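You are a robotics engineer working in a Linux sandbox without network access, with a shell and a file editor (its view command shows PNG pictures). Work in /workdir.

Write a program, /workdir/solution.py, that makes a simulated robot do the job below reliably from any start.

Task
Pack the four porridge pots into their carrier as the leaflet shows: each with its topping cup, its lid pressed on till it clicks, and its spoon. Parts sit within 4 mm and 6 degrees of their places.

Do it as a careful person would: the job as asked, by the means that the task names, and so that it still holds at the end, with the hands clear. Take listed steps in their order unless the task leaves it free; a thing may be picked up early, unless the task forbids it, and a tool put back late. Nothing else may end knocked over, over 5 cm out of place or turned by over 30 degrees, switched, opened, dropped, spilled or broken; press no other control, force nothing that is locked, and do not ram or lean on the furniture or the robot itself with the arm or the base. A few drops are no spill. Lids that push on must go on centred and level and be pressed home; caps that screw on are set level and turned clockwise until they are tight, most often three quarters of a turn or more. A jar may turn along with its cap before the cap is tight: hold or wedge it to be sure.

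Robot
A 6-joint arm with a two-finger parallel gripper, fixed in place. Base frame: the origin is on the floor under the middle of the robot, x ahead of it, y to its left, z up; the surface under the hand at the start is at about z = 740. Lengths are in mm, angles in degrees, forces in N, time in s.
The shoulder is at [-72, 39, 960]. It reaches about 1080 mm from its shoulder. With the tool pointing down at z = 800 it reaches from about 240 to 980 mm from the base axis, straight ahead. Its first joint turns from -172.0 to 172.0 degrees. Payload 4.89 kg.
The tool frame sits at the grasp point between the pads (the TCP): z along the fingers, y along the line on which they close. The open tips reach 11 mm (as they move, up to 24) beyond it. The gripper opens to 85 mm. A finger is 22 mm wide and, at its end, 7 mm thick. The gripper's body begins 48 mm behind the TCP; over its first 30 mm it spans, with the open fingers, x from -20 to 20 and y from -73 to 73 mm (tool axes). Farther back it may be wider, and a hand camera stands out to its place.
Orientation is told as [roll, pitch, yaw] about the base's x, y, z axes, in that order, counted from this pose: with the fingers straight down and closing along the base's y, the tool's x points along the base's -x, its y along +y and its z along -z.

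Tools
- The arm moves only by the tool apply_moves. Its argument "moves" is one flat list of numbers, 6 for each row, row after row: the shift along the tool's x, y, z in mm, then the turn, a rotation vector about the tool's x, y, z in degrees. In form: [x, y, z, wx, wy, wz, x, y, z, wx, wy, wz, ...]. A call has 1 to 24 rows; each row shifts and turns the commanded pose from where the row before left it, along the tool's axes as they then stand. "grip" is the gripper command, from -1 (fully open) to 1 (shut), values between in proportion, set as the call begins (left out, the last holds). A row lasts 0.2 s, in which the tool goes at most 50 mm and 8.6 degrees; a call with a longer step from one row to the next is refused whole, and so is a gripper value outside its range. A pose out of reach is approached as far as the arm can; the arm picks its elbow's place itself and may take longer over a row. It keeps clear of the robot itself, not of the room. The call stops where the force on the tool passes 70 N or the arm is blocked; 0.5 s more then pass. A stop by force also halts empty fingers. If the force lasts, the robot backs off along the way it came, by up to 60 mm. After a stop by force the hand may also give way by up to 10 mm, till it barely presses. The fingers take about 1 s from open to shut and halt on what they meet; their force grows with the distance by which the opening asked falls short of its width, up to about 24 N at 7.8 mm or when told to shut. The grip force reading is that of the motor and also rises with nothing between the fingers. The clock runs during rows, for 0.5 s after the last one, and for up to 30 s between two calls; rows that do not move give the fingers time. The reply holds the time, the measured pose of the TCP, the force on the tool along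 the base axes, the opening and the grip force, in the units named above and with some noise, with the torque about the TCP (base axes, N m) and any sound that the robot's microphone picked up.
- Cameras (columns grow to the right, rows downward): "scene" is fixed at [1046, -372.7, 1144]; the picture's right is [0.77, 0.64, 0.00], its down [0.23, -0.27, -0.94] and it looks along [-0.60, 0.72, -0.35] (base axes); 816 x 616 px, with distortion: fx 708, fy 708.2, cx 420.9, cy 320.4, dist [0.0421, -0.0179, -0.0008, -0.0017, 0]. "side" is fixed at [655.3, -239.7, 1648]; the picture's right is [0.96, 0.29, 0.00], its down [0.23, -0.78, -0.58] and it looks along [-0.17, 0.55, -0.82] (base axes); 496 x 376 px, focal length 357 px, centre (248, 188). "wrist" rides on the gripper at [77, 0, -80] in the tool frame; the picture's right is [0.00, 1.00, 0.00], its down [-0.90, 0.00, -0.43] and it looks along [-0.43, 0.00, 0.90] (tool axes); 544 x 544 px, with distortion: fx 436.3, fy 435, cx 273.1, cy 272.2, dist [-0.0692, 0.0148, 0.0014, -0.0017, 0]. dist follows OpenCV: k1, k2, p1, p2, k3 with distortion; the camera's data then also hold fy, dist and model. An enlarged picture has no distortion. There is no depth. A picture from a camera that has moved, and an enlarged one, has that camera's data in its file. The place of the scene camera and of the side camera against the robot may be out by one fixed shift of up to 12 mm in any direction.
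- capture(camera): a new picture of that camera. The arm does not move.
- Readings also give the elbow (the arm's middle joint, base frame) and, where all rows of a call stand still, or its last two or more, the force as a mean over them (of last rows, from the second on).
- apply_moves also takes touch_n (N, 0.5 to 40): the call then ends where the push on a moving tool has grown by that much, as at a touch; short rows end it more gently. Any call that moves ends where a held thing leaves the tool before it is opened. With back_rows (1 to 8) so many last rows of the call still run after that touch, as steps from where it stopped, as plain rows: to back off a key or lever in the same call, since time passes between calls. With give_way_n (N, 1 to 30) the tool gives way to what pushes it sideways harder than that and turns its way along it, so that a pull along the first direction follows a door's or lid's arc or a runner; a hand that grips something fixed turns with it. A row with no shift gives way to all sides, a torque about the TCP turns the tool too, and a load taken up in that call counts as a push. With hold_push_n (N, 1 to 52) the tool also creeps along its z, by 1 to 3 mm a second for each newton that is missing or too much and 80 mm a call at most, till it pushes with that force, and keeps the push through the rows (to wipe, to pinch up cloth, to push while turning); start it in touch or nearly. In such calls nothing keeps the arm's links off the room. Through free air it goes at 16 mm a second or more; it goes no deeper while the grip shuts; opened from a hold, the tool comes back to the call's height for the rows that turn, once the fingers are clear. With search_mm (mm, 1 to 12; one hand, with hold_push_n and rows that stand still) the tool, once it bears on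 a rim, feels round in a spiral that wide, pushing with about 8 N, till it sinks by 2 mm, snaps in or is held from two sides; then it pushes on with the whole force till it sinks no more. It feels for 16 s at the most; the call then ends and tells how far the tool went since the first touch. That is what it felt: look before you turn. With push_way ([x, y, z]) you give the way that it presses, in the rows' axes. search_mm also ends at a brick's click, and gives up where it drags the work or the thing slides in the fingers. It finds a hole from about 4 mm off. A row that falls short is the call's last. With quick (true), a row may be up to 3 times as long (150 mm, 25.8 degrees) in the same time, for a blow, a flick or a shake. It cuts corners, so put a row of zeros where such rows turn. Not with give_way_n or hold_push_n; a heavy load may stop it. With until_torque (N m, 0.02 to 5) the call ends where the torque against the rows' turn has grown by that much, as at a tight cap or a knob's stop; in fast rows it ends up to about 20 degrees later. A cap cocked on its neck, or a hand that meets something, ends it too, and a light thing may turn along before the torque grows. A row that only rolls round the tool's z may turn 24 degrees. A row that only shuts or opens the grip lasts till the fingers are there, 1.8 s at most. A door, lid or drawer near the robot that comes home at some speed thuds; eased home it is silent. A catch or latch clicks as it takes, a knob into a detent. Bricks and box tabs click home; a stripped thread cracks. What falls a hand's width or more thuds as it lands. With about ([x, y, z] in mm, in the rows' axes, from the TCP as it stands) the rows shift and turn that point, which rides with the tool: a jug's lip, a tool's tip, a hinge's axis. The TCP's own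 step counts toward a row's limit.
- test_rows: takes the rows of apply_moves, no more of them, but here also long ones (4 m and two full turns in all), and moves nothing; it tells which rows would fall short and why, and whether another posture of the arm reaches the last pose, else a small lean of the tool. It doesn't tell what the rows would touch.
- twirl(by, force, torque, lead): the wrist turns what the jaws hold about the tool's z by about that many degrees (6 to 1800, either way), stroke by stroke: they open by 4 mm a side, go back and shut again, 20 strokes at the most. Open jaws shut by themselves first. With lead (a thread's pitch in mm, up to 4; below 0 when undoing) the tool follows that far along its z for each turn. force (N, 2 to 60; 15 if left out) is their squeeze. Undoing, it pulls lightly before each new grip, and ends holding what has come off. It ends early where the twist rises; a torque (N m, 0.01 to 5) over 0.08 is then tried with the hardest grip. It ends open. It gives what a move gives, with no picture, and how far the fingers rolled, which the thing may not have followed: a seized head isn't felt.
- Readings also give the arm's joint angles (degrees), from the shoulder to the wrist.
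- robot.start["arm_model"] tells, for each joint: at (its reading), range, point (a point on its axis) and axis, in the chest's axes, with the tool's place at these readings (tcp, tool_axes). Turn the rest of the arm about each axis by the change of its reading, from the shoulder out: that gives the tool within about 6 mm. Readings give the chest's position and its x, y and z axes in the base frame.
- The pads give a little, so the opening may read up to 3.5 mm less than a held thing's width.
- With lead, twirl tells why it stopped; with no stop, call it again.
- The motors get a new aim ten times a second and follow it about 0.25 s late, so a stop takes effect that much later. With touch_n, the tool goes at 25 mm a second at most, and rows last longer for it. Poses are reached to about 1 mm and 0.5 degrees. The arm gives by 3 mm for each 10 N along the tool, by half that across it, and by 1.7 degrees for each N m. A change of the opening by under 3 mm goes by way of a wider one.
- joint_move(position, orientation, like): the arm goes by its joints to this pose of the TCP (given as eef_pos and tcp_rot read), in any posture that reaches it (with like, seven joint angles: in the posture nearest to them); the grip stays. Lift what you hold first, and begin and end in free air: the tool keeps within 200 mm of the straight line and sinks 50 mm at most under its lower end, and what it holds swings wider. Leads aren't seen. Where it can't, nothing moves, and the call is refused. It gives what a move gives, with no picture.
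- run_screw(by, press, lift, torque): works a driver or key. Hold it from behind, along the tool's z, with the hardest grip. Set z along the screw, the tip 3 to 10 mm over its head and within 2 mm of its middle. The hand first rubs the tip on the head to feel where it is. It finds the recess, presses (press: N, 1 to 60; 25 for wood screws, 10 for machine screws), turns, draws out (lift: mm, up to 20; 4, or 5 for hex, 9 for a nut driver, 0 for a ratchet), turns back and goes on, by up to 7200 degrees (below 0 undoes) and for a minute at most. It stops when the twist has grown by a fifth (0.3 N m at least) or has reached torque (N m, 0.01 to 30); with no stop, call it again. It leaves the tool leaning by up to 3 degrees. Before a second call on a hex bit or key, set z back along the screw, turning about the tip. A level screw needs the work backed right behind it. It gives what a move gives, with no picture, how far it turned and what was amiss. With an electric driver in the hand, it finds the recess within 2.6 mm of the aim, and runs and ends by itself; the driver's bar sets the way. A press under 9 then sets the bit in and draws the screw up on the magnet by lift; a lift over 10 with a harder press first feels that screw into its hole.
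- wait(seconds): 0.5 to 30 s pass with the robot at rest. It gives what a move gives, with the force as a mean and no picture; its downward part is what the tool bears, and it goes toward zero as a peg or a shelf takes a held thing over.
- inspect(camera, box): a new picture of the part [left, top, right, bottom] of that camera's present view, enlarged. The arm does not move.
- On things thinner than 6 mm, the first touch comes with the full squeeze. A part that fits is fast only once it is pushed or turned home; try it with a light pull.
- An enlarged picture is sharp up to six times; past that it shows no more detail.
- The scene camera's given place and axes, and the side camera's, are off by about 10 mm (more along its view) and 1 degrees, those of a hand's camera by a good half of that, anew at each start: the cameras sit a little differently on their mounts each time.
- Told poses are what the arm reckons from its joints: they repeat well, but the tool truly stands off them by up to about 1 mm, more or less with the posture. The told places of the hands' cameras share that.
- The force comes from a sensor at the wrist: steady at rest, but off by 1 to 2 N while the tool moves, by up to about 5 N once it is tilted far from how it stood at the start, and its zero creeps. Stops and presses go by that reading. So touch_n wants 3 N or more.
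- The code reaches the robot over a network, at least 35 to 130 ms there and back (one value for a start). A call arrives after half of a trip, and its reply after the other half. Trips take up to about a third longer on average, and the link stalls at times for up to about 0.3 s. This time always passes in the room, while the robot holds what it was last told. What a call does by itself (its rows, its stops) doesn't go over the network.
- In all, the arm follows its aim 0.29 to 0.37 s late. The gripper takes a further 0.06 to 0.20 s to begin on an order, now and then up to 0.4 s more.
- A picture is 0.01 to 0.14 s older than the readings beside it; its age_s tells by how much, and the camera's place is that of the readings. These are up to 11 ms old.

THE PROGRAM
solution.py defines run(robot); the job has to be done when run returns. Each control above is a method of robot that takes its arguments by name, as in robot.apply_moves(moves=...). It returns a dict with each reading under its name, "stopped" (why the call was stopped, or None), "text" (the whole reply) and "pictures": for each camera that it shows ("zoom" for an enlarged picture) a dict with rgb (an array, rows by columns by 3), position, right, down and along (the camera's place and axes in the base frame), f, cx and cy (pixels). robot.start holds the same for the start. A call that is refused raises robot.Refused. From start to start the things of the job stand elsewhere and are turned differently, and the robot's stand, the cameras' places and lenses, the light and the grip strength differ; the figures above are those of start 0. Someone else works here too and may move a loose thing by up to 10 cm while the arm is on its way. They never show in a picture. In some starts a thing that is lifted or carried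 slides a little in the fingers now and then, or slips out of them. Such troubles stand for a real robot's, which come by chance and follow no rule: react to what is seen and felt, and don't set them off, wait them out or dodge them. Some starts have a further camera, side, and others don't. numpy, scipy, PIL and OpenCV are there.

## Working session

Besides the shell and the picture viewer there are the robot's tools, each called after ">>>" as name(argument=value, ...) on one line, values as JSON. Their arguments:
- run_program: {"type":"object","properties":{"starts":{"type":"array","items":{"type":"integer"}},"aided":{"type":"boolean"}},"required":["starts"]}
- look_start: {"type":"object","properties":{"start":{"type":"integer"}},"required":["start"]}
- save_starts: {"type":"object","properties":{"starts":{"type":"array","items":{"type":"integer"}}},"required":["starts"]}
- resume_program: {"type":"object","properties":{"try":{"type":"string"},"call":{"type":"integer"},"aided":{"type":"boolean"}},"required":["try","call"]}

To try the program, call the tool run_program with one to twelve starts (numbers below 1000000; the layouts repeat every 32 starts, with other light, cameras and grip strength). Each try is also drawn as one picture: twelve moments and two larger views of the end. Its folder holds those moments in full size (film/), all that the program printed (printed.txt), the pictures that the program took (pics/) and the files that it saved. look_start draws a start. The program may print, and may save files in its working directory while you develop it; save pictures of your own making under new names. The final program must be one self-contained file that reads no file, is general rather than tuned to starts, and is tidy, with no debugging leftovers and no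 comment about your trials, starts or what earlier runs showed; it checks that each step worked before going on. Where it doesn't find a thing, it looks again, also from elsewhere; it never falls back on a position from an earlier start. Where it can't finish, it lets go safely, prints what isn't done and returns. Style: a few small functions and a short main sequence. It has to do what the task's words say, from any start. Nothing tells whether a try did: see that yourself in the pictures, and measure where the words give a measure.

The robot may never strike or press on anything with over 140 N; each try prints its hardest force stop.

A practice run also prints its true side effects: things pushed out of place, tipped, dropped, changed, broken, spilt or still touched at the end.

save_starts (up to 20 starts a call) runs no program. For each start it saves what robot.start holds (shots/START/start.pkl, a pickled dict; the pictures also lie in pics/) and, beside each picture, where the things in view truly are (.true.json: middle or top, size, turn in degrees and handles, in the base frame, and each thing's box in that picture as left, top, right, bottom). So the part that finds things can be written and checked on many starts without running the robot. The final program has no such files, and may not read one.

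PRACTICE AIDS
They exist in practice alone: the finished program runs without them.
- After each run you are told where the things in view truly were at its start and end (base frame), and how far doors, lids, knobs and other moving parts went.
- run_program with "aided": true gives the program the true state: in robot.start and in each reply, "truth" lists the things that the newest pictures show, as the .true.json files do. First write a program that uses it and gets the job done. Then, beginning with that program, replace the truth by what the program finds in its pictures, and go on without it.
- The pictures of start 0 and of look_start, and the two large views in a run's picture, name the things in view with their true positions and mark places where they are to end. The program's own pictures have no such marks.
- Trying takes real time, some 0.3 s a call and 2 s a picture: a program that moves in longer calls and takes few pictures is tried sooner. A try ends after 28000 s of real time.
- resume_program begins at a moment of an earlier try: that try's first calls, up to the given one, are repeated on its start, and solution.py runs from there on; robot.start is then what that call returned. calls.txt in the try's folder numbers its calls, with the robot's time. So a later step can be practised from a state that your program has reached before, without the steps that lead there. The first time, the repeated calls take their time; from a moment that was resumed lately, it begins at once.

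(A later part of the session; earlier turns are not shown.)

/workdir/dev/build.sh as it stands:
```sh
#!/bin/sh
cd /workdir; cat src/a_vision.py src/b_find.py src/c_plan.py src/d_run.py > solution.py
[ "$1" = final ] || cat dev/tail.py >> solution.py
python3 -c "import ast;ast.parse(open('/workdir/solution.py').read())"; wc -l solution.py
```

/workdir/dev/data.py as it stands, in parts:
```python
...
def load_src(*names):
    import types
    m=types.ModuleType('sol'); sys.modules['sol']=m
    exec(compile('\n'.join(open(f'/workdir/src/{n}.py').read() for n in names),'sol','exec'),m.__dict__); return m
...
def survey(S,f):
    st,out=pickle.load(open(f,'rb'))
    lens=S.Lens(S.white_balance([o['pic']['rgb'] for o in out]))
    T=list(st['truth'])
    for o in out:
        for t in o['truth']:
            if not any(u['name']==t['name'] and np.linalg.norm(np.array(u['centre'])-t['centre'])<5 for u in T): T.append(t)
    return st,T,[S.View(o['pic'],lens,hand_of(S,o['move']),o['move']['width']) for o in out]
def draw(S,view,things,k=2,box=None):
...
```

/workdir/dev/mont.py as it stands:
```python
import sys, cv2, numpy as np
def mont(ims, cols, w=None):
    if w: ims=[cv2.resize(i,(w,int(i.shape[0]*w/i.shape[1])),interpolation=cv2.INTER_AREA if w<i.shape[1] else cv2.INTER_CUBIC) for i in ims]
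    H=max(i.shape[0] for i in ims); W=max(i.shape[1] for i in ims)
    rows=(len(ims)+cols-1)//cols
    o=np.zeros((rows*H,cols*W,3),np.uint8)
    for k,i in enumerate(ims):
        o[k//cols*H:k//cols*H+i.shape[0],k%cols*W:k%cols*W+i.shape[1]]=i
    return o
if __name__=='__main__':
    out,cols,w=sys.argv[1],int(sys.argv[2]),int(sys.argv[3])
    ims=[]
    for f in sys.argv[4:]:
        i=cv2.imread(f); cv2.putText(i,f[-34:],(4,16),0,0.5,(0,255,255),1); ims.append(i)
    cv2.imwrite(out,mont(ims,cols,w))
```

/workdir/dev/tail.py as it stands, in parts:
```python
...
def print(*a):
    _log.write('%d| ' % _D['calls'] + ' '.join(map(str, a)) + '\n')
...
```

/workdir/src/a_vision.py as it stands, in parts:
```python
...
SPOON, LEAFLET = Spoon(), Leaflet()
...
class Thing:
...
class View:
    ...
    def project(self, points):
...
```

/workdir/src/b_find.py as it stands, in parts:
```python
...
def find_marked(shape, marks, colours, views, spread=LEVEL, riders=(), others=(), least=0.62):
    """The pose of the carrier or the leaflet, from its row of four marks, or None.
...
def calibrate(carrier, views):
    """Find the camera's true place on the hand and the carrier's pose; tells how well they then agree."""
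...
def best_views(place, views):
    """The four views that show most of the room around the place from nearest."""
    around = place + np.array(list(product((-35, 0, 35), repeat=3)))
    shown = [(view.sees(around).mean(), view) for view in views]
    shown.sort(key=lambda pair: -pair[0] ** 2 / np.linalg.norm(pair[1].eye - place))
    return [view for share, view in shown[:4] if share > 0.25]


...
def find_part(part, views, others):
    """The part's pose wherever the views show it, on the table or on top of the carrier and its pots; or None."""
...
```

```bash
cd /workdir && cat src/d_run.py; cat dev/tail.py
```

```text
# ---------------------------------------------------------------- the arm

class Setback(Exception):
    """A step didn't work out; the part is to be tried afresh."""


class Arm:
    def __init__(self, robot):
        self.robot, self.reply, self.heard = robot, robot.start, ""
        self.lens = Lens(white_balance([robot.start["pictures"]["scene"]["rgb"]]))
        self.load = self.grip = None

    @property
    def hand(self):
        pose = shift(self.reply["eef_pos"])
        pose[:3, :3] = Rotation.from_euler("xyz", self.reply["tcp_rot"], degrees=True).as_matrix()
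        return pose @ DOWN

    @property
    def opening(self):
        return self.reply["width"]

    def follow(self, poses, **options):
        """Go through the tool poses, taking the held part along; tells whether nothing stopped the arm."""
        steps = [inverse(a) @ b for a, b in zip([self.hand, *poses], [*poses, poses[-1]])]
        rows = np.array([[*step[:3, 3], *Rotation.from_matrix(step[:3, :3]).as_rotvec(degrees=True)] for step in steps])
        rows[abs(rows) < 1e-6] = 0
        for first in range(0, len(rows), 24):
            self.reply = self.robot.apply_moves(moves=rows[first:first + 24].ravel().tolist(), **options)
            self.heard += self.reply["text"].partition("heard:")[2].partition("\n")[0]
            if self.reply["stopped"]:
                break
        stopped = self.reply["stopped"]
        if self.load:
            self.load.pose = self.hand @ self.grip
            if stopped or self.opening < 3:
                self.check_load()
        return not stopped

    def check_load(self):
        self.reply = self.robot.wait(seconds=1.0)
        if self.opening < 3:
            part, self.load = self.load, None
            raise Setback(f"the {part} slipped out of the fingers")

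    def glide(self, goal, step=20.0, **options):
        """Go straight to a nearby pose."""
        start = self.hand
        way, rotvec = goal[:3, 3] - start[:3, 3], Rotation.from_matrix((inverse(start) @ goal)[:3, :3]).as_rotvec(degrees=True)
        count = int(max(np.linalg.norm(way) / step, np.linalg.norm(rotvec) / 3)) + 1
        return self.follow([shift(way * t) @ start @ turn(rotvec * t) for t in np.arange(1, count + 1) / count], **options)

    def back_off(self):
        self.glide(self.hand @ shift(Z * -APPROACH), 12)

    def open_to(self, opening):
        self.reply = self.robot.apply_moves(moves=[0.0] * 6, grip=float(1 - 2 * opening / 85))

    def hold(self, part):
        self.load, self.grip = part, inverse(self.hand) @ part.pose

    def hand_for(self, pose, above=0.0):
        """The tool's pose that brings the held part so far above a pose."""
        return shift(Z * above) @ pose @ inverse(self.grip)

    def release(self):
        self.load = None
        self.open_to(min(self.opening + (7 if self.opening < 20 else 11), 85))
        self.back_off()

    def look(self):
        return View(self.robot.capture(camera="wrist")["pictures"]["wrist"], self.lens, self.hand, self.opening)


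def looking_at(place, yaw, distance):
    """The downward tool pose from which the camera has the place in the middle of its picture."""
    return shift(place) @ turn(Z * yaw) @ DOWN @ shift(-np.array([77, 0, -80]) - distance * np.array([-0.43, 0, 0.9]))


def around_base(azimuth, radius):
    return shift(BASE * (1, 1, 0)) @ turn(Z * azimuth) @ shift([radius, 0, 1070]) @ DOWN


# ---------------------------------------------------------------- what is where

ABOVE_ALL = 880.0
WIDE = (14, 10, 6, 4, 3, 2)
SEEN = 0.3


@dataclass
class Place:
    """Where a part can be put: the thing that takes it (None for the table or a tray), the part's pose
    in that thing's frame, how deep it goes in, and the things to steer by."""
    host: Thing
    offset: np.ndarray
    depth: float
    landmarks: tuple = ()

    @property
    def pose(self):
        return self.host.pose @ self.offset if self.host else self.offset


class Scene:
    """Knows the things on the table, and moves the arm among them to look at them."""

    def __init__(self, arm):
        self.arm, self.carrier, self.fixtures, self.ground = arm, Thing(CARRIER), [], level_ground(ABOVE_ALL)
        self.pots, self.lids, self.spoons = ([Thing(shape, day[0]) for day in DAYS] for shape in (POT, LID, SPOON))
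        self.cups = [Thing(PLAIN_CUP if day[1] in ("banana", "chocolate") else CUP, day[1]) for day in DAYS]
        self.parts = self.pots + self.cups + self.lids + self.spoons
        self.packed, self.views = [], {part: [] for part in self.parts}
        self.fan_offsets, self.origin = cycle([(0, 0), (10, 70), (-10, 30)]), None

    def others(self, *excluded):
        return [thing for thing in (self.carrier, *self.fixtures, *self.parts) if thing.pose is not None and thing not in excluded]

    def beneath(self, part):
        """The parts that have to be packed before this one."""
        index = self.parts.index(part)
        return self.parts[index % 4:index:4]

    def seat(self, part):
        day, landmarks = self.parts.index(part) % 4, (self.carrier, *self.beneath(part))
        if part.shape is POT:
            return Place(self.carrier, shift(HOLES[day] - Z * 20), 20, landmarks)
        if part.shape is SPOON:
            return Place(self.carrier, shift(SLOTS[day] - Z * 24), 24, landmarks[::3])
        return Place(self.pots[day], shift(Z * (78 if part.shape is LID else 67)), 18, landmarks)

    def in_seat(self, part):
        """Whether the part is where and how it belongs, as far as pictures can tell."""
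        seat = part.at(self.seat(part).pose)
        facing = isinstance(part.shape, Round) or angle(part.pose[:3, 1], seat.pose[:3, 1]) < 20
        return facing and part.tilt < 8 and np.linalg.norm(part.middle - seat.middle) < 4.5

    def travel(self, goal, opening=None):
        """Go to a tool pose by a free way."""
        arm, obstacles = self.arm, Obstacles(self.ground, self.others(self.arm.load))
        points = hand_points(arm.opening, opening or arm.opening)
        if arm.load:
            points = np.vstack([points, np.c_[apply(arm.grip, arm.load.shape.hull), np.full(len(arm.load.shape.hull), 2)]])
        poses = route(arm.hand, goal, obstacles, points)
        if poses is None:
            raise Setback("there is no free way")
        arm.follow(poses, **({"grip": 1 - 2 * opening / 85} if opening else {}))
        if np.linalg.norm((arm.hand - goal)[:3, 3]) > 15:
            raise Setback("the arm was stopped on its way")

    def views_from(self, hands):
        views = []
        for hand in hands:
            with suppress(Setback):
                self.travel(hand, 85)
                views.append(self.arm.look())
        return views

    def views_of(self, place, distance, turns=(0, -60, 60)):
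        """Views from several sides of a place, or of the nearest spot that is easy to reach."""
        out = (place - BASE) * (1, 1, 0)
        aim = place - out + unit(out) * np.clip(np.linalg.norm(out), 430, 790)
        return self.views_from([looking_at(aim, heading(out) + by, distance) for by in turns])

    def fan(self):
        """Views of the whole table, each time from other spots."""
        middle, (aside, out) = heading(self.carrier.middle - BASE), next(self.fan_offsets)
        stations = [(by, 440) for by in (-40, -20, 0, 20, 40)] + [(by, 660) for by in (34, 17, 0, -17, -34)]
        side = 1 if heading(self.arm.hand[:3, 3] - BASE) < middle else -1
        return self.views_from([around_base(middle + aside + side * by, radius + out) for by, radius in stations])

    def first_views(self):
        """Views of the carrier that calibrate the camera. The scene camera tells roughly where to look."""
        scene = View(self.arm.robot.start["pictures"]["scene"], Lens(self.arm.lens.tint))
        spots = np.vstack([scene.blobs(colour, TRAY_TOP + 20, 600, 12000) for colour in ("yellow", "green")]) - BASE
        azimuths = [heading(spot) for spot in spots if 350 < np.hypot(*spot[:2]) < 1100] or [heading(self.arm.hand[:3, 3])]
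        views = []
        for by, radius in product((0, -20, 20, -40, 40), (560, 440, 680)):
            views += self.views_from([around_base((min(azimuths) + max(azimuths)) / 2 + by, radius)])
            self.carrier.pose = sight_carrier(views[-1]) if views else None
            for turns in ((0, -85, 85), (-45, 45)) if self.carrier.pose is not None else ():
                views += self.views_of(self.carrier.middle, 320, turns)
                if calibrate(self.carrier, views) > 0.75:
                    return views
        raise Setback("the carrier wasn't found")

    def survey(self):
        """Find the carrier, the leaflet, the walls, the parts and the trays."""
        views = self.first_views() + self.fan()
        self.arm.lens.tint = white_balance([view.rgb for view in views])
        for view in views:
            view.masks.clear()
        fit(self.carrier, views, LEVEL, (4, 3, 2, 2), calibrate=True)
        leaflet = find_marked(LEAFLET, LEAFLET.marks, [day[0] for day in DAYS], views, least=0.5)
        self.fixtures += [Thing(LEAFLET, None, leaflet)] if leaflet is not None else []
        missing = [part for part in self.parts if not self.spot(part, views)]
        if missing:
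            views += self.fan()
            for part in missing:
                self.spot(part, views)
        self.ground = map_ground(views)
        self.fixtures += find_trays(self.spoons, views, self.others())

    def spot(self, part, views):
        part.pose = find_part(part, views, self.others(part))
        if part.pose is not None:
            self.views[part] = best_views(part.middle, views)[:3]
        return part.pose is not None

    def search(self, part):
        """Look for a part around where it last was, then all over the table."""
        last, part.pose = part.pose, None
        if last is not None and self.spot(part, self.views_of(np.r_[apply(last, part.shape.centre)[:2], TRAY_TOP + 30], 330)):
            return
        if not self.spot(part, self.fan()):
            raise Setback(f"the {part} wasn't found")

    def examine(self, part):
        """Look at the part from where the hand is; tells how far off it was thought to be."""
        view, found, others = self.arm.look(), part.at(part.pose), self.others(part)
        fit(found, [view, *self.views[part]], freedom(part), WIDE, others)
        if fit(found.at(found.pose), [view], (1, 1, 1, 1, 1, 1), (4, 3), others) < SEEN:
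            return np.inf
        settle(found, view.eye)
        error = np.linalg.norm(found.hull - part.hull, axis=1).max()
        part.pose, self.views[part] = found.pose, [view, *self.views[part]][:4]
        return error

    def move(self, thing, pose):
        """Note a new pose; what is packed goes along with the carrier."""
        for part in self.packed if thing is self.carrier else ():
            part.pose = pose @ inverse(thing.pose) @ part.pose
        thing.pose = pose

    def search_carrier(self):
        """Make sure of the carrier: where it last was, else by its slots."""
        riders, views = [part.at(inverse(self.carrier.pose) @ part.pose) for part in self.packed], []
        for by in (0, -80, 80):
            views += self.views_of(self.carrier.middle, 360, (by,))
            found = self.carrier.at(self.carrier.pose)
            if fit(found, views, LEVEL, WIDE, self.others(self.carrier)) < 0.55:
                found.pose = find_marked(CARRIER, SLOTS, ["slot"] * 4, views, LEVEL, riders, self.others(self.carrier, *self.packed), 0.5)
            if found.pose is not None:
                return self.move(self.carrier, found.pose)
        raise Setback("the carrier wasn't found")

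    def sight_place(self, place, view):
        """Measure the place's landmarks anew; tells whether it is about where it was."""
        seen = not place.landmarks
        for thing in place.landmarks:
            found = thing.at(thing.pose)
            if fit(found, [view], (3, 3, 0.01, 0.01, 0.01, 2), WIDE[1:], self.others(thing)) > SEEN + 0.05:
                seen = True
                self.move(thing, found.pose)
        return seen

    def sight_load(self, view):
        """Measure how the part sits in the fingers: it can slide along the pads and turn between them."""
        part, across = self.arm.load, abs(self.arm.grip[1, :3])
        fit(part, [view], np.r_[2.5 - 1.8 * across, 0.8 + 3 * across], WIDE, self.others(part))
        self.arm.hold(part)

    def confirm(self, part):
        """Tell whether the part is seen in its seat, from where the hand is or else from all round."""
        view, found = self.arm.look(), part.at(self.seat(part).pose)
        self.sight_place(self.seat(part), view)
        support = fit(found, [view], (2, 2, 1, 3, 3, 2), WIDE[1:], self.others(part))
        part.pose = found.pose
        if support < SEEN or not self.in_seat(part):
            self.search(part)
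        return self.in_seat(part)


# ---------------------------------------------------------------- handling

def parking_places(scene, part, obstacles):
    """Places where the part can be put down to be gripped anew."""
    places = []
    for spot in parking_spots(obstacles, [thing for thing in scene.others() if thing.shape is not LEAFLET], part.middle):
        ways = tipped([90], 8, (90, -90)) if part.shape is SPOON else tipped([0], 1) + tipped([88], 8)
        places += [Place(None, rested(part.at(turn(Z * heading(spot - BASE)) @ way), spot), 6) for way in ways]
    for holder in scene.fixtures if part.shape is SPOON else ():
        if holder.shape is HOLDER and all(np.linalg.norm(spoon.middle - holder.middle) > 60 for spoon in scene.others(part, holder, *scene.fixtures)):
            places += [Place(holder, turn(Z * by), 20, (holder,)) for by in (0, 180)]
    return places


def plan(scene, part):
    """The next step toward the part's seat: the grasp, the part's spin for it, and the place to bring it to."""
    obstacles, current, places = Obstacles(scene.ground, scene.others(part)), scene.arm.hand, [scene.seat(part)]
    takes, take_spins = grasp_costs(part.shape, part.pose, obstacles, current)
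    around_seat = Obstacles(scene.ground, scene.others(part, *scene.beneath(part)))
    puts = [grasp_costs(part.shape, places[0].pose, around_seat, current, placing=True)]
    if not np.isfinite(takes + puts[0][0]).any() and np.isfinite(takes).any():
        places += parking_places(scene, part, obstacles)
        puts += [grasp_costs(part.shape, place.pose, obstacles, current) for place in places[1:]]
    step = next_step(takes, np.array([costs for costs, _ in puts]))
    if step is None:
        raise Setback(f"the {part} can't be reached")
    where, how = step
    place = replace(places[where], offset=places[where].offset @ puts[where][1][how])
    return grasps(part.shape)[how], take_spins[how], place


def approach(scene, part):
    """Bring the open hand before the part, with the part seen where it is thought to be; tells the grasp and the place."""
    for _ in range(4):
        grasp, spin, place = plan(scene, part)
        part.pose = part.pose @ spin
        scene.travel(part.pose @ grasp.tool @ shift(Z * -APPROACH), grasp.opening)
        error = scene.examine(part)
        if error < 5:
            return grasp, place
        if error == np.inf:
            scene.search(part)
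    raise Setback(f"the {part} wasn't seen clearly")


def take(scene, part, grasp):
    """Close the fingers on the part and lift it."""
    arm = scene.arm
    if not arm.glide(part.pose @ grasp.tool, 5, touch_n=5) or scene.examine(part) > 4:
        arm.back_off()
        raise Setback(f"the {part} wasn't between the fingers")
    if np.linalg.norm((part.pose @ grasp.tool - arm.hand)[:3, 3]) > 1:
        arm.glide(part.pose @ grasp.tool, 2, touch_n=5)
    arm.open_to(0)
    if abs(arm.opening - grasp.width) > 3:
        arm.release()
        raise Setback(f"the grip on the {part} failed")
    off_centre = (inverse(arm.hand) @ part.pose @ grasp.tool)[1, 3]
    part.pose, scene.views[part] = shift(-off_centre * arm.hand[:3, 1]) @ part.pose, []
    arm.hold(part)
    arm.glide(shift(Z * 35) @ arm.hand, 10)


def hover(scene, place):
    """Bring the held part over the place and measure both. A spoon's tip shows well only from higher up."""
    arm = scene.arm
    scene.travel(arm.hand_for(place.pose, place.depth + (65 if arm.load.shape is SPOON else 25)))
    view = arm.look()
    scene.sight_load(view)
    if not scene.sight_place(place, view):
        raise Setback(f"the place for the {arm.load} isn't where it was")


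def lower(arm, place, aside):
    """Lower the held part into the place; tells whether it went in."""
    goal = place.pose @ shift(aside)
    arm.glide(arm.hand_for(goal, place.depth + 12), 5, touch_n=5)
    arm.glide(arm.hand_for(goal, place.depth + 3), 2, touch_n=5)
    arm.glide(arm.hand_for(goal, -4), 1.5, touch_n=7 if place.host else 4)
    return place.host is None or (arm.load.pose - goal)[2, 3] < 4


def put(scene, place):
    """Put the held part into the place, trying a little to each side if it meets the rim."""
    for aside in (0 * X, 0 * X, X, -X, Y, -Y):
        hover(scene, place)
        if lower(scene.arm, place, 1.2 * aside):
            return scene.arm.release()
    raise Setback(f"the {scene.arm.load} didn't go in")


def let_go(scene):
    """Put a held part back where it was taken from, or failing that down where the hand is."""
    arm = scene.arm
    with suppress(Setback):
        if arm.load:
            put(scene, scene.origin)
    with suppress(Setback):
        if arm.load:
            arm.glide(shift(Z * (TABLE - arm.load.hull[:, 2].min())) @ arm.hand, 5, touch_n=4)
            arm.release()


def press_home(scene, lid):
    """Press a lid that hasn't clicked with the shut fingertips."""
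    arm = scene.arm
    top = shift(apply(lid.pose, Z * (LID.height + tip_length(0)))) @ turn(Z * heading(-arm.hand[:3, 0])) @ DOWN
    scene.travel(shift(Z * 25) @ top, 1)
    arm.glide(shift(Z * -14) @ top, 1.5, touch_n=25)
    arm.back_off()
    if "snap" not in arm.heard:
        raise Setback(f"the {lid} didn't click")


def pack(scene, part):
    """Bring a part to its seat, with new grips on the way where it lies badly."""
    for _ in range(6):
        grasp, place = approach(scene, part)
        scene.origin = Place(None, part.pose, 20)
        take(scene, part, grasp)
        scene.arm.heard = ""
        put(scene, place)
        if place.host is scene.seat(part).host:
            if part.shape is LID and "snap" not in scene.arm.heard:
                press_home(scene, part)
            if scene.confirm(part):
                return scene.packed.append(part)
        else:
            scene.search(part)
    raise Setback(f"the {part} didn't get to its place")


def attempt(scene, part):
    """Try a few times to pack a part, looking for it anew after each setback."""
    for setbacks in range(4):
        try:
            if setbacks or part.pose is None:
                scene.search(part)
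                scene.search_carrier()
            return pack(scene, part)
        except Setback as setback:
            print(f"Setback: {setback}.")
            let_go(scene)


def run(robot):
    scene = Scene(Arm(robot))
    try:
        scene.survey()
        for step in (scene.pots, scene.cups, scene.lids, scene.spoons):
            for part in sorted(step, key=lambda part: part.pose is None or part.tilt > 30) * 2:
                if part not in scene.packed and all(earlier in scene.packed for earlier in scene.beneath(part)):
                    attempt(scene, part)
        scene.views_of(scene.carrier.middle, 400, (0,))
    except Setback as setback:
        print(f"Setback: {setback}.")
    for part in scene.parts:
        if part not in scene.packed:
            print(f"Not done: the {part} isn't packed.")

# ================= dev tail =================
import sys, pickle, time, traceback, os
np.set_printoptions(suppress=True, precision=1, linewidth=200)
_log = open('log.txt', 'w', buffering=1)
_D = dict(job=None, view=None, n=0, calls=0, truth=[], quiet=0, pics=[])
def print(*a):
    _log.write('%d| ' % _D['calls'] + ' '.join(map(str, a)) + '\n')
def _flush():
    v, job = _D['view'], _D['job']
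    if v is None: return
    _D['view'] = None
    im = cv2.resize(v.rgb[..., ::-1].copy(), None, fx=1.5, fy=1.5, interpolation=cv2.INTER_CUBIC)
    for t in job.others():
        if t.shape is HOLDER or not v.sees(t.hull).any() or (t.middle - v.eye) @ v.pose[:3, 2] < 20: continue
        P, N, pol = contour(t, v, job.others(t))
        if len(P):
            for (u, w), p in zip(v.project(apply(t.pose, P)), pol):
                cv2.circle(im, (int((u + .5) * 24 - 8), int((w + .5) * 24 - 8)), 13, (255, 0, 255) if p else (255, 255, 0), -1, cv2.LINE_AA, 4)
    cv2.imwrite('o%03d.jpg' % v.n, im, [1, 80])
_KNOWN = {'time_s','eef_pos','tcp_rot','ft_force','torque','width','gripper_force','joint angles','elbow','chest position','chest axes',"joints allow a turn about the tool's z of",'mean force'}
class _Robot:
    def __init__(s, r): s.r = r; s.start = r.start; s.Refused = r.Refused
    def __getattr__(s, name):
        def call(**kw):
            if name != 'capture': _flush()
            r = getattr(s.r, name)(**kw); _D['calls'] += 1
            if 'truth' in r: _D['truth'] = r['truth']
            if name != 'capture':
                extra = [l[:130] for l in r['text'].split('\n') if l.split(':')[0] not in _KNOWN and 'as much as was asked' not in l and not l.startswith('truth')]
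                if extra or 'touch_n' in kw or 'hold_push_n' in kw or len(kw.get('moves', ())) == 6:
                    print('   mv', {k: round(v, 2) for k, v in kw.items() if k != 'moves' and not isinstance(v, list)}, r['eef_pos'], 'F', r['ft_force'], 'w', r['width'], *extra)
            return r
        return call
def _true(t):
    c = [u for u in _D['truth'] if u['name'].split()[-1] == t.shape.name]
    if not c: return ''
    u = min(c, key=lambda u: np.linalg.norm(t.middle - u['centre']))
    return 'ERR %s tilt %.0f/%d' % (t.middle - u['centre'], t.tilt, u['tilt'])
_look = Arm.look
def _l(s):
    _flush(); v = _look(s); v.n = _D['calls']; _D['view'] = v
    _D['pics'].append(dict(n=v.n, hand=v.hand, opening=v.opening, error=s.lens.error, tint=s.lens.tint, told=v.told, truth=_D['truth'],
                           load=str(s.load), by=sys._getframe(1).f_code.co_name, things=[(str(t), t.pose) for t in _D['job'].others()]))
    return v
Arm.look = _l
_fit = fit
def fit(thing, views, *a, **k):
    b = thing.at(thing.pose); q = _fit(thing, views, *a, **k)
    if not _D['quiet']: print('   fit', thing, len(views), '%.2f' % q, 'by', thing.middle - b.middle, '%.1f' % Rotation.from_matrix((inverse(b.pose) @ thing.pose)[:3, :3]).magnitude().__mul__(57.3), _true(thing))
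    return q
def _quiet(f):
    def g(*a, **k):
        _D['quiet'] += 1
        try: return f(*a, **k)
        finally: _D['quiet'] -= 1
    return g
find_part, find_marked = _quiet(find_part), _quiet(find_marked)
def _wrap(name, show, owner=None):
    f = getattr(owner, name) if owner else globals()[name]
    def g(s, *a, **k):
        t0 = time.process_time(); r = f(s, *a, **k)
        print(name, *[x for x in a if isinstance(x, Thing)], show(s, a, r), 'cpu %.1f' % (time.process_time() - t0)); return r
    if owner: setattr(owner, name, g)
    else: globals()[name] = g
def _plan(s, a, r):
    g, spin, place = r; h1, h2 = a[0].pose @ spin @ g.tool, place.pose @ g.tool
    return 'lean %.0f w %.0f slant %.0f/%.0f roll %.0f/%.0f stretch %.0f/%.0f to %s tilt %.0f' % (angle(g.tool[:3, 2], -Z), g.width, angle(h1[:3, 2], -Z), angle(h2[:3, 2], -Z), posture(h1)[1], posture(h2)[1], posture(h1)[2], posture(h2)[2], place.host and place.host.shape.name, a[0].at(place.pose).tilt)
_wrap('plan', _plan)
_wrap('spot', lambda s, a, r: r and '%s tilt %.0f %s' % (a[0].middle, a[0].tilt, _true(a[0])), Scene)
_wrap('lower', lambda s, a, r: '%s off %s' % (r, (inverse(a[0].pose) @ s.load.pose)[:3, 3]))
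_wrap('confirm', lambda s, a, r: '%s off %s tilt %.1f' % (r, a[0].middle - a[0].at(s.seat(a[0]).pose).middle, a[0].tilt), Scene)
_wrap('examine', lambda s, a, r: '%.1f' % r, Scene)
_wrap('press_home', lambda s, a, r: '')
_wrap('search_carrier', lambda s, a, r: s.carrier.middle, Scene)
_wrap('survey', lambda s, a, r: 'lens %s fixtures %s' % (s.arm.lens.error[:3, 3], ' '.join(f.shape.name[0] for f in s.fixtures)), Scene)
_init = Scene.__init__
def _i(s, arm): _D['job'] = s; _init(s, arm)
Scene.__init__ = _i
_sb = Setback.__init__
def _s(s, *a): _sb(s, *a); print('SETBACK', *a)
Setback.__init__ = _s
_run = run
def run(robot):
    t0 = time.process_time()
    try: _run(_Robot(robot))
    except Exception: print('CRASH', traceback.format_exc())
    _flush(); job = _D['job']
    print('END packed', len(job.packed), 'cpu %.0f' % (time.process_time() - t0))
    g = np.clip((job.ground.astype(int) - 700) * 2, 0, 255).astype(np.uint8); cv2.imwrite('ground.png', g[::-2, ::2])
    pickle.dump(_D['pics'], open('looks.pkl', 'wb'))
```

```bash
cd /workdir && cat dev/t5.py && cat dev/sum.sh && cat dev/data.py && sh dev/build.sh && time python3 dev/t5.py 2>&1 | tail -40
```

```text
from data import *
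import time
S=load_src('a_vision','b_find'); np.set_printoptions(suppress=True,precision=1,linewidth=200)
def run(n,show=False):
    st,T,V=survey(S,f'/workdir/runs/009_start{n}/data.pkl'); t0=time.time()
    c=S.Thing(S.CARRIER); q=S.calibrate(c,V); t=[t for t in T if 'carrier' in t['name']][0]
    L=S.Thing(S.LEAFLET,None,S.find_marked(S.LEAFLET,S.LEAFLET.marks,[d[0] for d in S.DAYS],V))
    out='%d cal %.2f %s leaflet %s %.1fs '%(n,q,c.middle[:2]-t['centre'][:2],L.pose is not None and '%.2f'%S.fit(L,V,S.LEVEL,(2,)),time.time()-t0)
    known=[c]+([L] if L.pose is not None else [])
    parts=[S.Thing(S.POT,d[0]) for d in S.DAYS]+[S.Thing(S.PLAIN_CUP if d[1] in('banana','chocolate') else S.CUP,d[1]) for d in S.DAYS]+[S.Thing(k,d[0]) for k in (S.LID,S.SPOON) for d in S.DAYS]
    for p in parts:
        p.pose=S.find_part(p,V,known)
        if p.pose is None: out+=f'[{p} NONE] '; continue
        q=S.fit(p.at(p.pose),S.best_views(p.middle,V),S.LOOSE,(2,),known); known.append(p)
        if str(p)=='blue lid': continue
        t=min([t for t in T if p.shape.name==t['name'].split()[-1]],key=lambda t:np.linalg.norm(p.middle-t['centre']))
        e=np.linalg.norm(p.middle-t['centre']); dt=S.angle(p.pose[:3,2],S.Z)-t['tilt']
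        if p.shape is S.SPOON: dt=(S.heading(p.pose[:3,0])-t['yaw']+180)%360-180
        if e>3 or abs(dt)>5 or q<.52: out+='[%s %.2f %.1f %.0f] '%(p,q,e,dt)
    tr=S.find_trays(parts[12:],V,known); out+=' trays '+' '.join('%.2f'%S.fit(t,V,S.LEVEL,(3,),known) for t in tr if t.shape is S.TRAY)+' '; known+=tr
    if show: cv2.imwrite('/workdir/view/a.png',mont([draw(S,V[k],known) for k in show],2,900))
    return out+'%.0fs'%(time.time()-t0)
if __name__=='__main__':
    if len(sys.argv)>1: print(run(int(sys.argv[1]),[int(k) for k in sys.argv[2:]]))
    else:
        from multiprocessing import Pool
        for o in Pool(2).imap(run,STARTS): print(o)
#!/bin/sh
for d in /workdir/runs/$1_start*; do echo "== $(basename $d)"; grep -E "SETBACK|END|CRASH|Error|park |stopped|short|leaves|left the" $d/log.txt | cut -c1-${2:-150} | sed 's/ SETBACK//' | head -${3:-14}; done
import pickle,glob,sys,numpy as np,cv2
sys.path.insert(0,'/workdir/dev')
from mont import mont
def load_src(*names):
    import types
    m=types.ModuleType('sol'); sys.modules['sol']=m
    exec(compile('\n'.join(open(f'/workdir/src/{n}.py').read() for n in names),'sol','exec'),m.__dict__); return m
def hand_of(S,r):
    p=S.shift(r['eef_pos']); p[:3,:3]=S.Rotation.from_euler('xyz',r['tcp_rot'],degrees=True).as_matrix()@np.diag([-1.,1,-1]); return p
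def survey(S,f):
    st,out=pickle.load(open(f,'rb'))
    lens=S.Lens(S.white_balance([o['pic']['rgb'] for o in out]))
    T=list(st['truth'])
    for o in out:
        for t in o['truth']:
            if not any(u['name']==t['name'] and np.linalg.norm(np.array(u['centre'])-t['centre'])<5 for u in T): T.append(t)
    return st,T,[S.View(o['pic'],lens,hand_of(S,o['move']),o['move']['width']) for o in out]
def draw(S,view,things,k=2,box=None):
    im=cv2.resize(view.rgb[...,::-1].copy(),None,fx=k,fy=k,interpolation=cv2.INTER_CUBIC)
    im[cv2.resize(view.free,None,fx=k,fy=k)<.5]//=2
    for t in things:
        if t.pose is None: continue
        P,N,pol=S.contour(t,view,[o for o in things if o is not t and o.pose is not None])
        if not len(P): continue
        for (u,v),p in zip(view.project(S.apply(t.pose,P)),pol):
            cv2.circle(im,(int((u+.5)*k*16-8),int((v+.5)*k*16-8)),14,(255,0,255) if p else (255,255,0),-1,cv2.LINE_AA,4)
    return im
def calibrated(S,n):
    st,T,V=survey(S,f'/workdir/runs/009_start{n}/data.pkl'); t=[t for t in T if 'carrier' in t['name']][0]
    c=S.Thing(S.CARRIER,None,S.shift([*t['centre'][:2],740])@S.turn(S.Z*t['yaw']))
    S.fit(c,V[-2:],[20,20,.01,.01,.01,5],(24,16,12,8,6,4),calibrate=True)
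    S.fit(c,V,[20,20,.01,.01,.01,5],(6,4,3,2,2),calibrate=True)
    return st,T,V,c
STARTS=(32,33,34,37,39,40,41,42,43,44,47,48)
def replay(S,folder):
    """views of a dev run, each with .n (call), .truth, .things"""
    import json,os
    looks=pickle.load(open(f'{folder}/looks.pkl','rb'))
    files=[f for f in sorted(glob.glob(f'{folder}/pics/*_wrist.png'),key=lambda f:int(os.path.basename(f).split('_')[0]))][1:]
    lens=S.Lens(looks[-1]['tint']); lens.error=looks[-1]['error']
    def get(n):
        k=[l['n'] for l in looks].index(n); l=looks[k]
        pic=json.load(open(files[k][:-3]+'json')); pic['rgb']=cv2.imread(files[k])[...,::-1].copy()
        v=S.View(pic,lens,l['hand'],l['opening']); v.n=n; v.truth=l['truth']; v.things=l['things']; return v
    return [l['n'] for l in looks],get
def thing_named(S,name,pose=None):
    c,s=name.split(); sh=getattr(S,s.upper())
    if c in('banana','chocolate'): sh=S.PLAIN_CUP
    return S.Thing(sh,None if c=='None' else c,pose)
def things_of(S,v): return [thing_named(S,n,p) for n,p in v.things]
class FakeArm:
    def __init__(s,hand): s.hand=hand; s.load=None; s.opening=85
def scene_at(S,folder,n):
    """the Scene of a dev run as it was at the last look at or before call n"""
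    looks=pickle.load(open(f'{folder}/looks.pkl','rb')); l=[l for l in looks if l['n']<=n][-1]
    sc=S.Scene(FakeArm(l['hand']))
    g=cv2.imread(f'{folder}/ground.png',0)[::-1]; g=np.repeat(np.repeat(g,2,0),2,1)
    sc.ground=np.where(g>200,3000,740).astype(np.int16)
    names={str(p):p for p in sc.parts}
    for name,pose in l['things']:
        if name in names: names[name].pose=pose
        elif name=='None carrier': sc.carrier.pose=pose
        else: sc.fixtures.append(thing_named(S,name,pose))
    sc.named=names; sc.packed=[p for p in sc.parts if p.pose is not None and sc.in_seat(p)]
    return sc
ALL=('a_vision','b_find','c_plan','d_run')
def lowerings(folder,kind):
    """(call, part name) of the looks just before a part was lowered"""
    import re
    L=open(folder+'/log.txt').read().split('\n'); out=[]
    for i,l in enumerate(L):
        m=re.match(r'(\d+)\|    fit (\w+ %s) 1 '%kind,l)
        if m and 'fit None carrier' in L[i+1] and 'fit None' not in L[i-1] and "'touch_n': 5" in L[i-1]: out.append((int(m[1]),m[2]))
    return out
1348 solution.py
32 cal 0.94 [ 0.9 -0.8] leaflet 0.81 2.6s [yellow spoon 0.51 1.2 1] [blue spoon 0.52 1.4 -1]  trays 0.72 0.72 0.69 0.69 10s
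33 cal 0.95 [ 0.8 -0.5] leaflet 0.73 2.9s  trays 0.64 0.64 0.66 0.66 11s
34 cal 0.93 [-0.1 -0.6] leaflet 0.80 3.0s [chocolate cup 0.68 1.8 5] [green spoon 0.52 3.7 -2]  trays 0.68 0.68 0.70 0.71 16s
37 cal 0.95 [-0.6 -0.8] leaflet 0.75 2.6s [red spoon 0.54 358.9 144] [yellow spoon 0.42 2.7 -1] [blue spoon 0.51 3.2 -2]  trays 0.69 0.68 0.68 56s
39 cal 0.96 [-0.4  0.4] leaflet 0.80 3.0s  trays 0.67 0.67 0.65 0.65 15s
40 cal 0.94 [0.8 0.6] leaflet 0.80 2.5s [red spoon 0.54 1.0 -180]  trays 0.63 0.68 0.68 16s
41 cal 0.92 [-1.3  1.1] leaflet 0.81 2.4s [yellow spoon 0.49 2.1 -1]  trays 0.73 0.72 0.67 0.67 31s
42 cal 0.95 [0.2 0.6] leaflet 0.80 3.1s [blue spoon 0.51 0.8 -2]  trays 0.69 0.69 0.74 0.74 10s
43 cal 0.93 [-0.2  0.4] leaflet 0.78 2.8s [chocolate cup 0.76 5.3 -1]  trays 0.63 0.63 0.66 0.66 17s
44 cal 0.95 [ 0.  -0.3] leaflet 0.73 2.5s [blue spoon 0.37 1.9 -1]  trays 0.73 0.73 0.71 0.71 9s
47 cal 0.94 [0.2 1.1] leaflet 0.79 2.7s  trays 0.70 0.70 0.66 0.66 20s
48 cal 0.94 [-0.   1.5] leaflet 0.73 2.1s [raspberry cup 0.66 1.6 -8] [yellow spoon 0.49 1.2 3]  trays 0.70 0.70 0.69 0.69 14s
real	1m54.852s
user	3m43.413s
sys	0m2.310s
```

```bash
cd /workdir && cat > dev/t20.py <<'EOF'
from data import *
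S=load_src('a_vision','b_find'); np.set_printoptions(suppress=True,precision=2,linewidth=200)
ims=[]
for n,col in ((37,'red'),(40,'red')):
    st,T,V=survey(S,f'/workdir/runs/009_start{n}/data.pkl')
    c=S.Thing(S.CARRIER); q=S.calibrate(c,V)
    L=S.Thing(S.LEAFLET,None,S.find_marked(S.LEAFLET,S.LEAFLET.marks,[d[0] for d in S.DAYS],V))
    known=[c,L]
    parts=[S.Thing(S.POT,d[0]) for d in S.DAYS]+[S.Thing(S.PLAIN_CUP if d[1] in('banana','chocolate') else S.CUP,d[1]) for d in S.DAYS]+[S.Thing(k,d[0]) for k in (S.LID,) for d in S.DAYS]
    for p in parts:
        p.pose=S.find_part(p,V,known); known.append(p)
    p=S.Thing(S.SPOON,col); p.pose=S.find_part(p,V,known)
    print(n,p.middle,p.tilt,[(t['name'],t['centre'],t['yaw']) for t in T if 'spoon' in t['name']])
    for v in S.best_views(p.middle,V)[:3]:
        im=draw(S,v,[p],3); u,w=(v.project(p.middle)*3).astype(int)
        im=cv2.copyMakeBorder(im,200,200,200,200,0); ims.append(im[w:w+400,u:u+400])
cv2.imwrite('/workdir/view/a.png',mont(ims,3,400))
EOF
cd dev && python3 t20.py
```

```text
37 [991.86 129.82 791.98] 139.2239212192482 [('porridge spoon', [213.0, 606.0, 804.0], -45.0), ('porridge spoon', [142.0, 677.0, 804.0], -45.0), ('porridge spoon', [566.0, 252.0, 804.0], -45.0), ('porridge spoon', [637.0, 182.0, 804.0], -45.0)]
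40 [141.25 676.61 804.53] 3.0504172793224584 [('porridge spoon', [142.0, 677.0, 804.0], -45.0), ('porridge spoon', [71.0, 747.0, 804.0], -45.0), ('porridge spoon', [495.0, 323.0, 804.0], -45.0), ('porridge spoon', [566.0, 252.0, 804.0], -45.0)]
```

>>> run_program(starts=[12,14,17], aided=true)

```text
start 12: the program ran to its end; ended at 638 s after 296 calls; force stops 0; side effects: none; picture: runs/019_start12/film.png
truly, at the start (base frame, mm): pot carrier middle [650.0, 499.0, 756.0], turned -136.0 degrees; porridge pot middle [554.0, 870.0, 782.0], turned 78.0 degrees; hazelnut cup middle [575.0, 591.0, 754.0], turned 17.0 degrees; porridge spoon middle [340.0, 609.0, 804.0], turned -44.0 degrees; porridge pot middle [489.0, 778.0, 792.0], turned -43.0 degrees; chocolate cup middle [919.0, 185.0, 754.0], turned -90.0 degrees; porridge spoon middle [268.0, 679.0, 804.0], turned -44.0 degrees; porridge pot middle [431.0, 949.0, 787.0], turned -72.0 degrees; raspberry cup middle [213.0, 739.0, 760.0], turned 175.0 degrees; porridge spoon middle [708.0, 252.0, 804.0], turned -45.0 degrees; porridge pot middle [291.0, 843.0, 782.0], turned -71.0 degrees; banana cup middle [965.0, 347.0, 764.0], turned 37.0 degrees; porridge spoon middle [778.0, 182.0, 804.0], turned -45.0 degrees; pot lid middle [616.0, 275.0, 750.0], turned -74.0 degrees; pot lid middle [827.0, 513.0, 750.0], turned -67.0 degrees; pot lid middle [774.0, 103.0, 750.0], turned 117.0 degrees
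truly, at the end (base frame, mm): pot carrier middle [650.0, 499.0, 756.0], turned -136.0 degrees; porridge pot middle [744.0, 569.0, 796.0], turned 31.0 degrees; hazelnut cup middle [744.0, 569.0, 834.0], turned 21.0 degrees; porridge spoon middle [706.0, 609.0, 803.0], turned -136.0 degrees; porridge pot middle [688.0, 517.0, 796.0], turned -69.0 degrees; chocolate cup middle [688.0, 516.0, 834.0], turned -66.0 degrees; porridge spoon middle [653.0, 551.0, 803.0], turned -136.0 degrees; porridge pot middle [631.0, 461.0, 796.0], turned -127.0 degrees; raspberry cup middle [631.0, 460.0, 834.0], turned 127.0 degrees; porridge spoon middle [594.0, 500.0, 803.0], turned -136.0 degrees; porridge pot middle [575.0, 408.0, 796.0], turned -107.0 degrees; banana cup middle [575.0, 408.0, 834.0], turned 80.0 degrees; porridge spoon middle [540.0, 446.0, 803.0], turned -136.0 degrees; pot lid middle [744.0, 569.0, 841.0], turned -30.0 degrees; pot lid middle [688.0, 517.0, 841.0], turned -83.0 degrees; pot lid middle [631.0, 461.0, 841.0], turned 162.0 degrees

start 14: the program ran to its end; ended at 643 s after 297 calls; force stops 0; side effects: none; picture: runs/019_start14/film.png
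truly, at the start (base frame, mm): pot carrier middle [488.0, 532.0, 756.0], turned 140.0 degrees; porridge pot middle [371.0, 387.0, 782.0], turned -94.0 degrees; hazelnut cup middle [98.0, 560.0, 754.0], turned -47.0 degrees; porridge spoon middle [177.0, 570.0, 804.0], turned -45.0 degrees; porridge pot middle [287.0, 701.0, 792.0], turned -135.0 degrees; chocolate cup middle [618.0, 77.0, 759.0], turned -113.0 degrees; porridge spoon middle [107.0, 641.0, 804.0], turned -45.0 degrees; porridge pot middle [266.0, 854.0, 792.0], turned 35.0 degrees; raspberry cup middle [242.0, 475.0, 754.0], turned 31.0 degrees; porridge spoon middle [531.0, 217.0, 804.0], turned -45.0 degrees; porridge pot middle [170.0, 776.0, 792.0], turned -26.0 degrees; banana cup middle [745.0, 394.0, 764.0], turned -12.0 degrees; porridge spoon middle [602.0, 146.0, 804.0], turned -45.0 degrees; pot lid middle [714.0, 127.0, 755.0], turned 166.0 degrees; pot lid middle [630.0, 238.0, 760.0], turned 23.0 degrees; pot lid middle [457.0, 310.0, 750.0], turned 139.0 degrees
truly, at the end (base frame, mm): pot carrier middle [488.0, 532.0, 756.0], turned 140.0 degrees; porridge pot middle [569.0, 445.0, 796.0], turned -105.0 degrees; hazelnut cup middle [570.0, 445.0, 834.0], turned -98.0 degrees; porridge spoon middle [603.0, 484.0, 803.0], turned 140.0 degrees; porridge pot middle [509.0, 496.0, 796.0], turned 159.0 degrees; chocolate cup middle [510.0, 496.0, 834.0], turned -64.0 degrees; porridge spoon middle [541.0, 535.0, 803.0], turned 140.0 degrees; porridge pot middle [450.0, 545.0, 796.0], turned 5.0 degrees; raspberry cup middle [450.0, 545.0, 834.0], turned 21.0 degrees; porridge spoon middle [482.0, 584.0, 803.0], turned 140.0 degrees; porridge pot middle [391.0, 597.0, 796.0], turned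 -55.0 degrees; banana cup middle [392.0, 598.0, 834.0], turned 17.0 degrees; porridge spoon middle [423.0, 636.0, 803.0], turned 140.0 degrees; pot lid middle [569.0, 445.0, 841.0], turned -164.0 degrees; pot lid middle [509.0, 496.0, 841.0], turned 63.0 degrees; pot lid middle [450.0, 545.0, 841.0], turned 158.0 degrees

start 17: the program ran to its end; ended at 599 s after 297 calls; force stops 0; side effects: none; picture: runs/019_start17/film.png
truly, at the start (base frame, mm): pot carrier middle [572.0, 448.0, 756.0], turned -141.0 degrees; porridge pot middle [470.0, 704.0, 792.0], turned -127.0 degrees; hazelnut cup middle [262.0, 497.0, 754.0], turned -134.0 degrees; porridge spoon middle [248.0, 570.0, 804.0], turned -45.0 degrees; porridge pot middle [400.0, 892.0, 782.0], turned -159.0 degrees; chocolate cup middle [798.0, 405.0, 764.0], turned -120.0 degrees; porridge spoon middle [177.0, 641.0, 804.0], turned -45.0 degrees; porridge pot middle [316.0, 757.0, 792.0], turned -74.0 degrees; raspberry cup middle [244.0, 695.0, 764.0], turned 72.0 degrees; porridge spoon middle [602.0, 217.0, 804.0], turned -45.0 degrees; porridge pot middle [446.0, 585.0, 782.0], turned -127.0 degrees; banana cup middle [767.0, 13.0, 754.0], turned 106.0 degrees; porridge spoon middle [672.0, 146.0, 804.0], turned -45.0 degrees; pot lid middle [636.0, 273.0, 760.0], turned 58.0 degrees; pot lid middle [801.0, 200.0, 760.0], turned -128.0 degrees; pot lid middle [916.0, 345.0, 750.0], turned -78.0 degrees
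truly, at the end (base frame, mm): pot carrier middle [572.0, 448.0, 756.0], turned -141.0 degrees; porridge pot middle [672.0, 511.0, 796.0], turned -149.0 degrees; hazelnut cup middle [672.0, 510.0, 834.0], turned -154.0 degrees; porridge spoon middle [639.0, 550.0, 803.0], turned -141.0 degrees; porridge pot middle [612.0, 461.0, 796.0], turned 169.0 degrees; chocolate cup middle [612.0, 461.0, 834.0], turned -112.0 degrees; porridge spoon middle [578.0, 501.0, 803.0], turned -142.0 degrees; porridge pot middle [550.0, 413.0, 796.0], turned -105.0 degrees; raspberry cup middle [549.0, 412.0, 834.0], turned 40.0 degrees; porridge spoon middle [518.0, 452.0, 803.0], turned -141.0 degrees; porridge pot middle [490.0, 364.0, 796.0], turned -139.0 degrees; banana cup middle [490.0, 364.0, 834.0], turned 144.0 degrees; porridge spoon middle [457.0, 405.0, 803.0], turned -142.0 degrees; pot lid middle [672.0, 511.0, 841.0], turned 87.0 degrees; pot lid middle [612.0, 461.0, 841.0], turned -99.0 degrees; pot lid middle [550.0, 413.0, 841.0], turned -79.0 degrees
```

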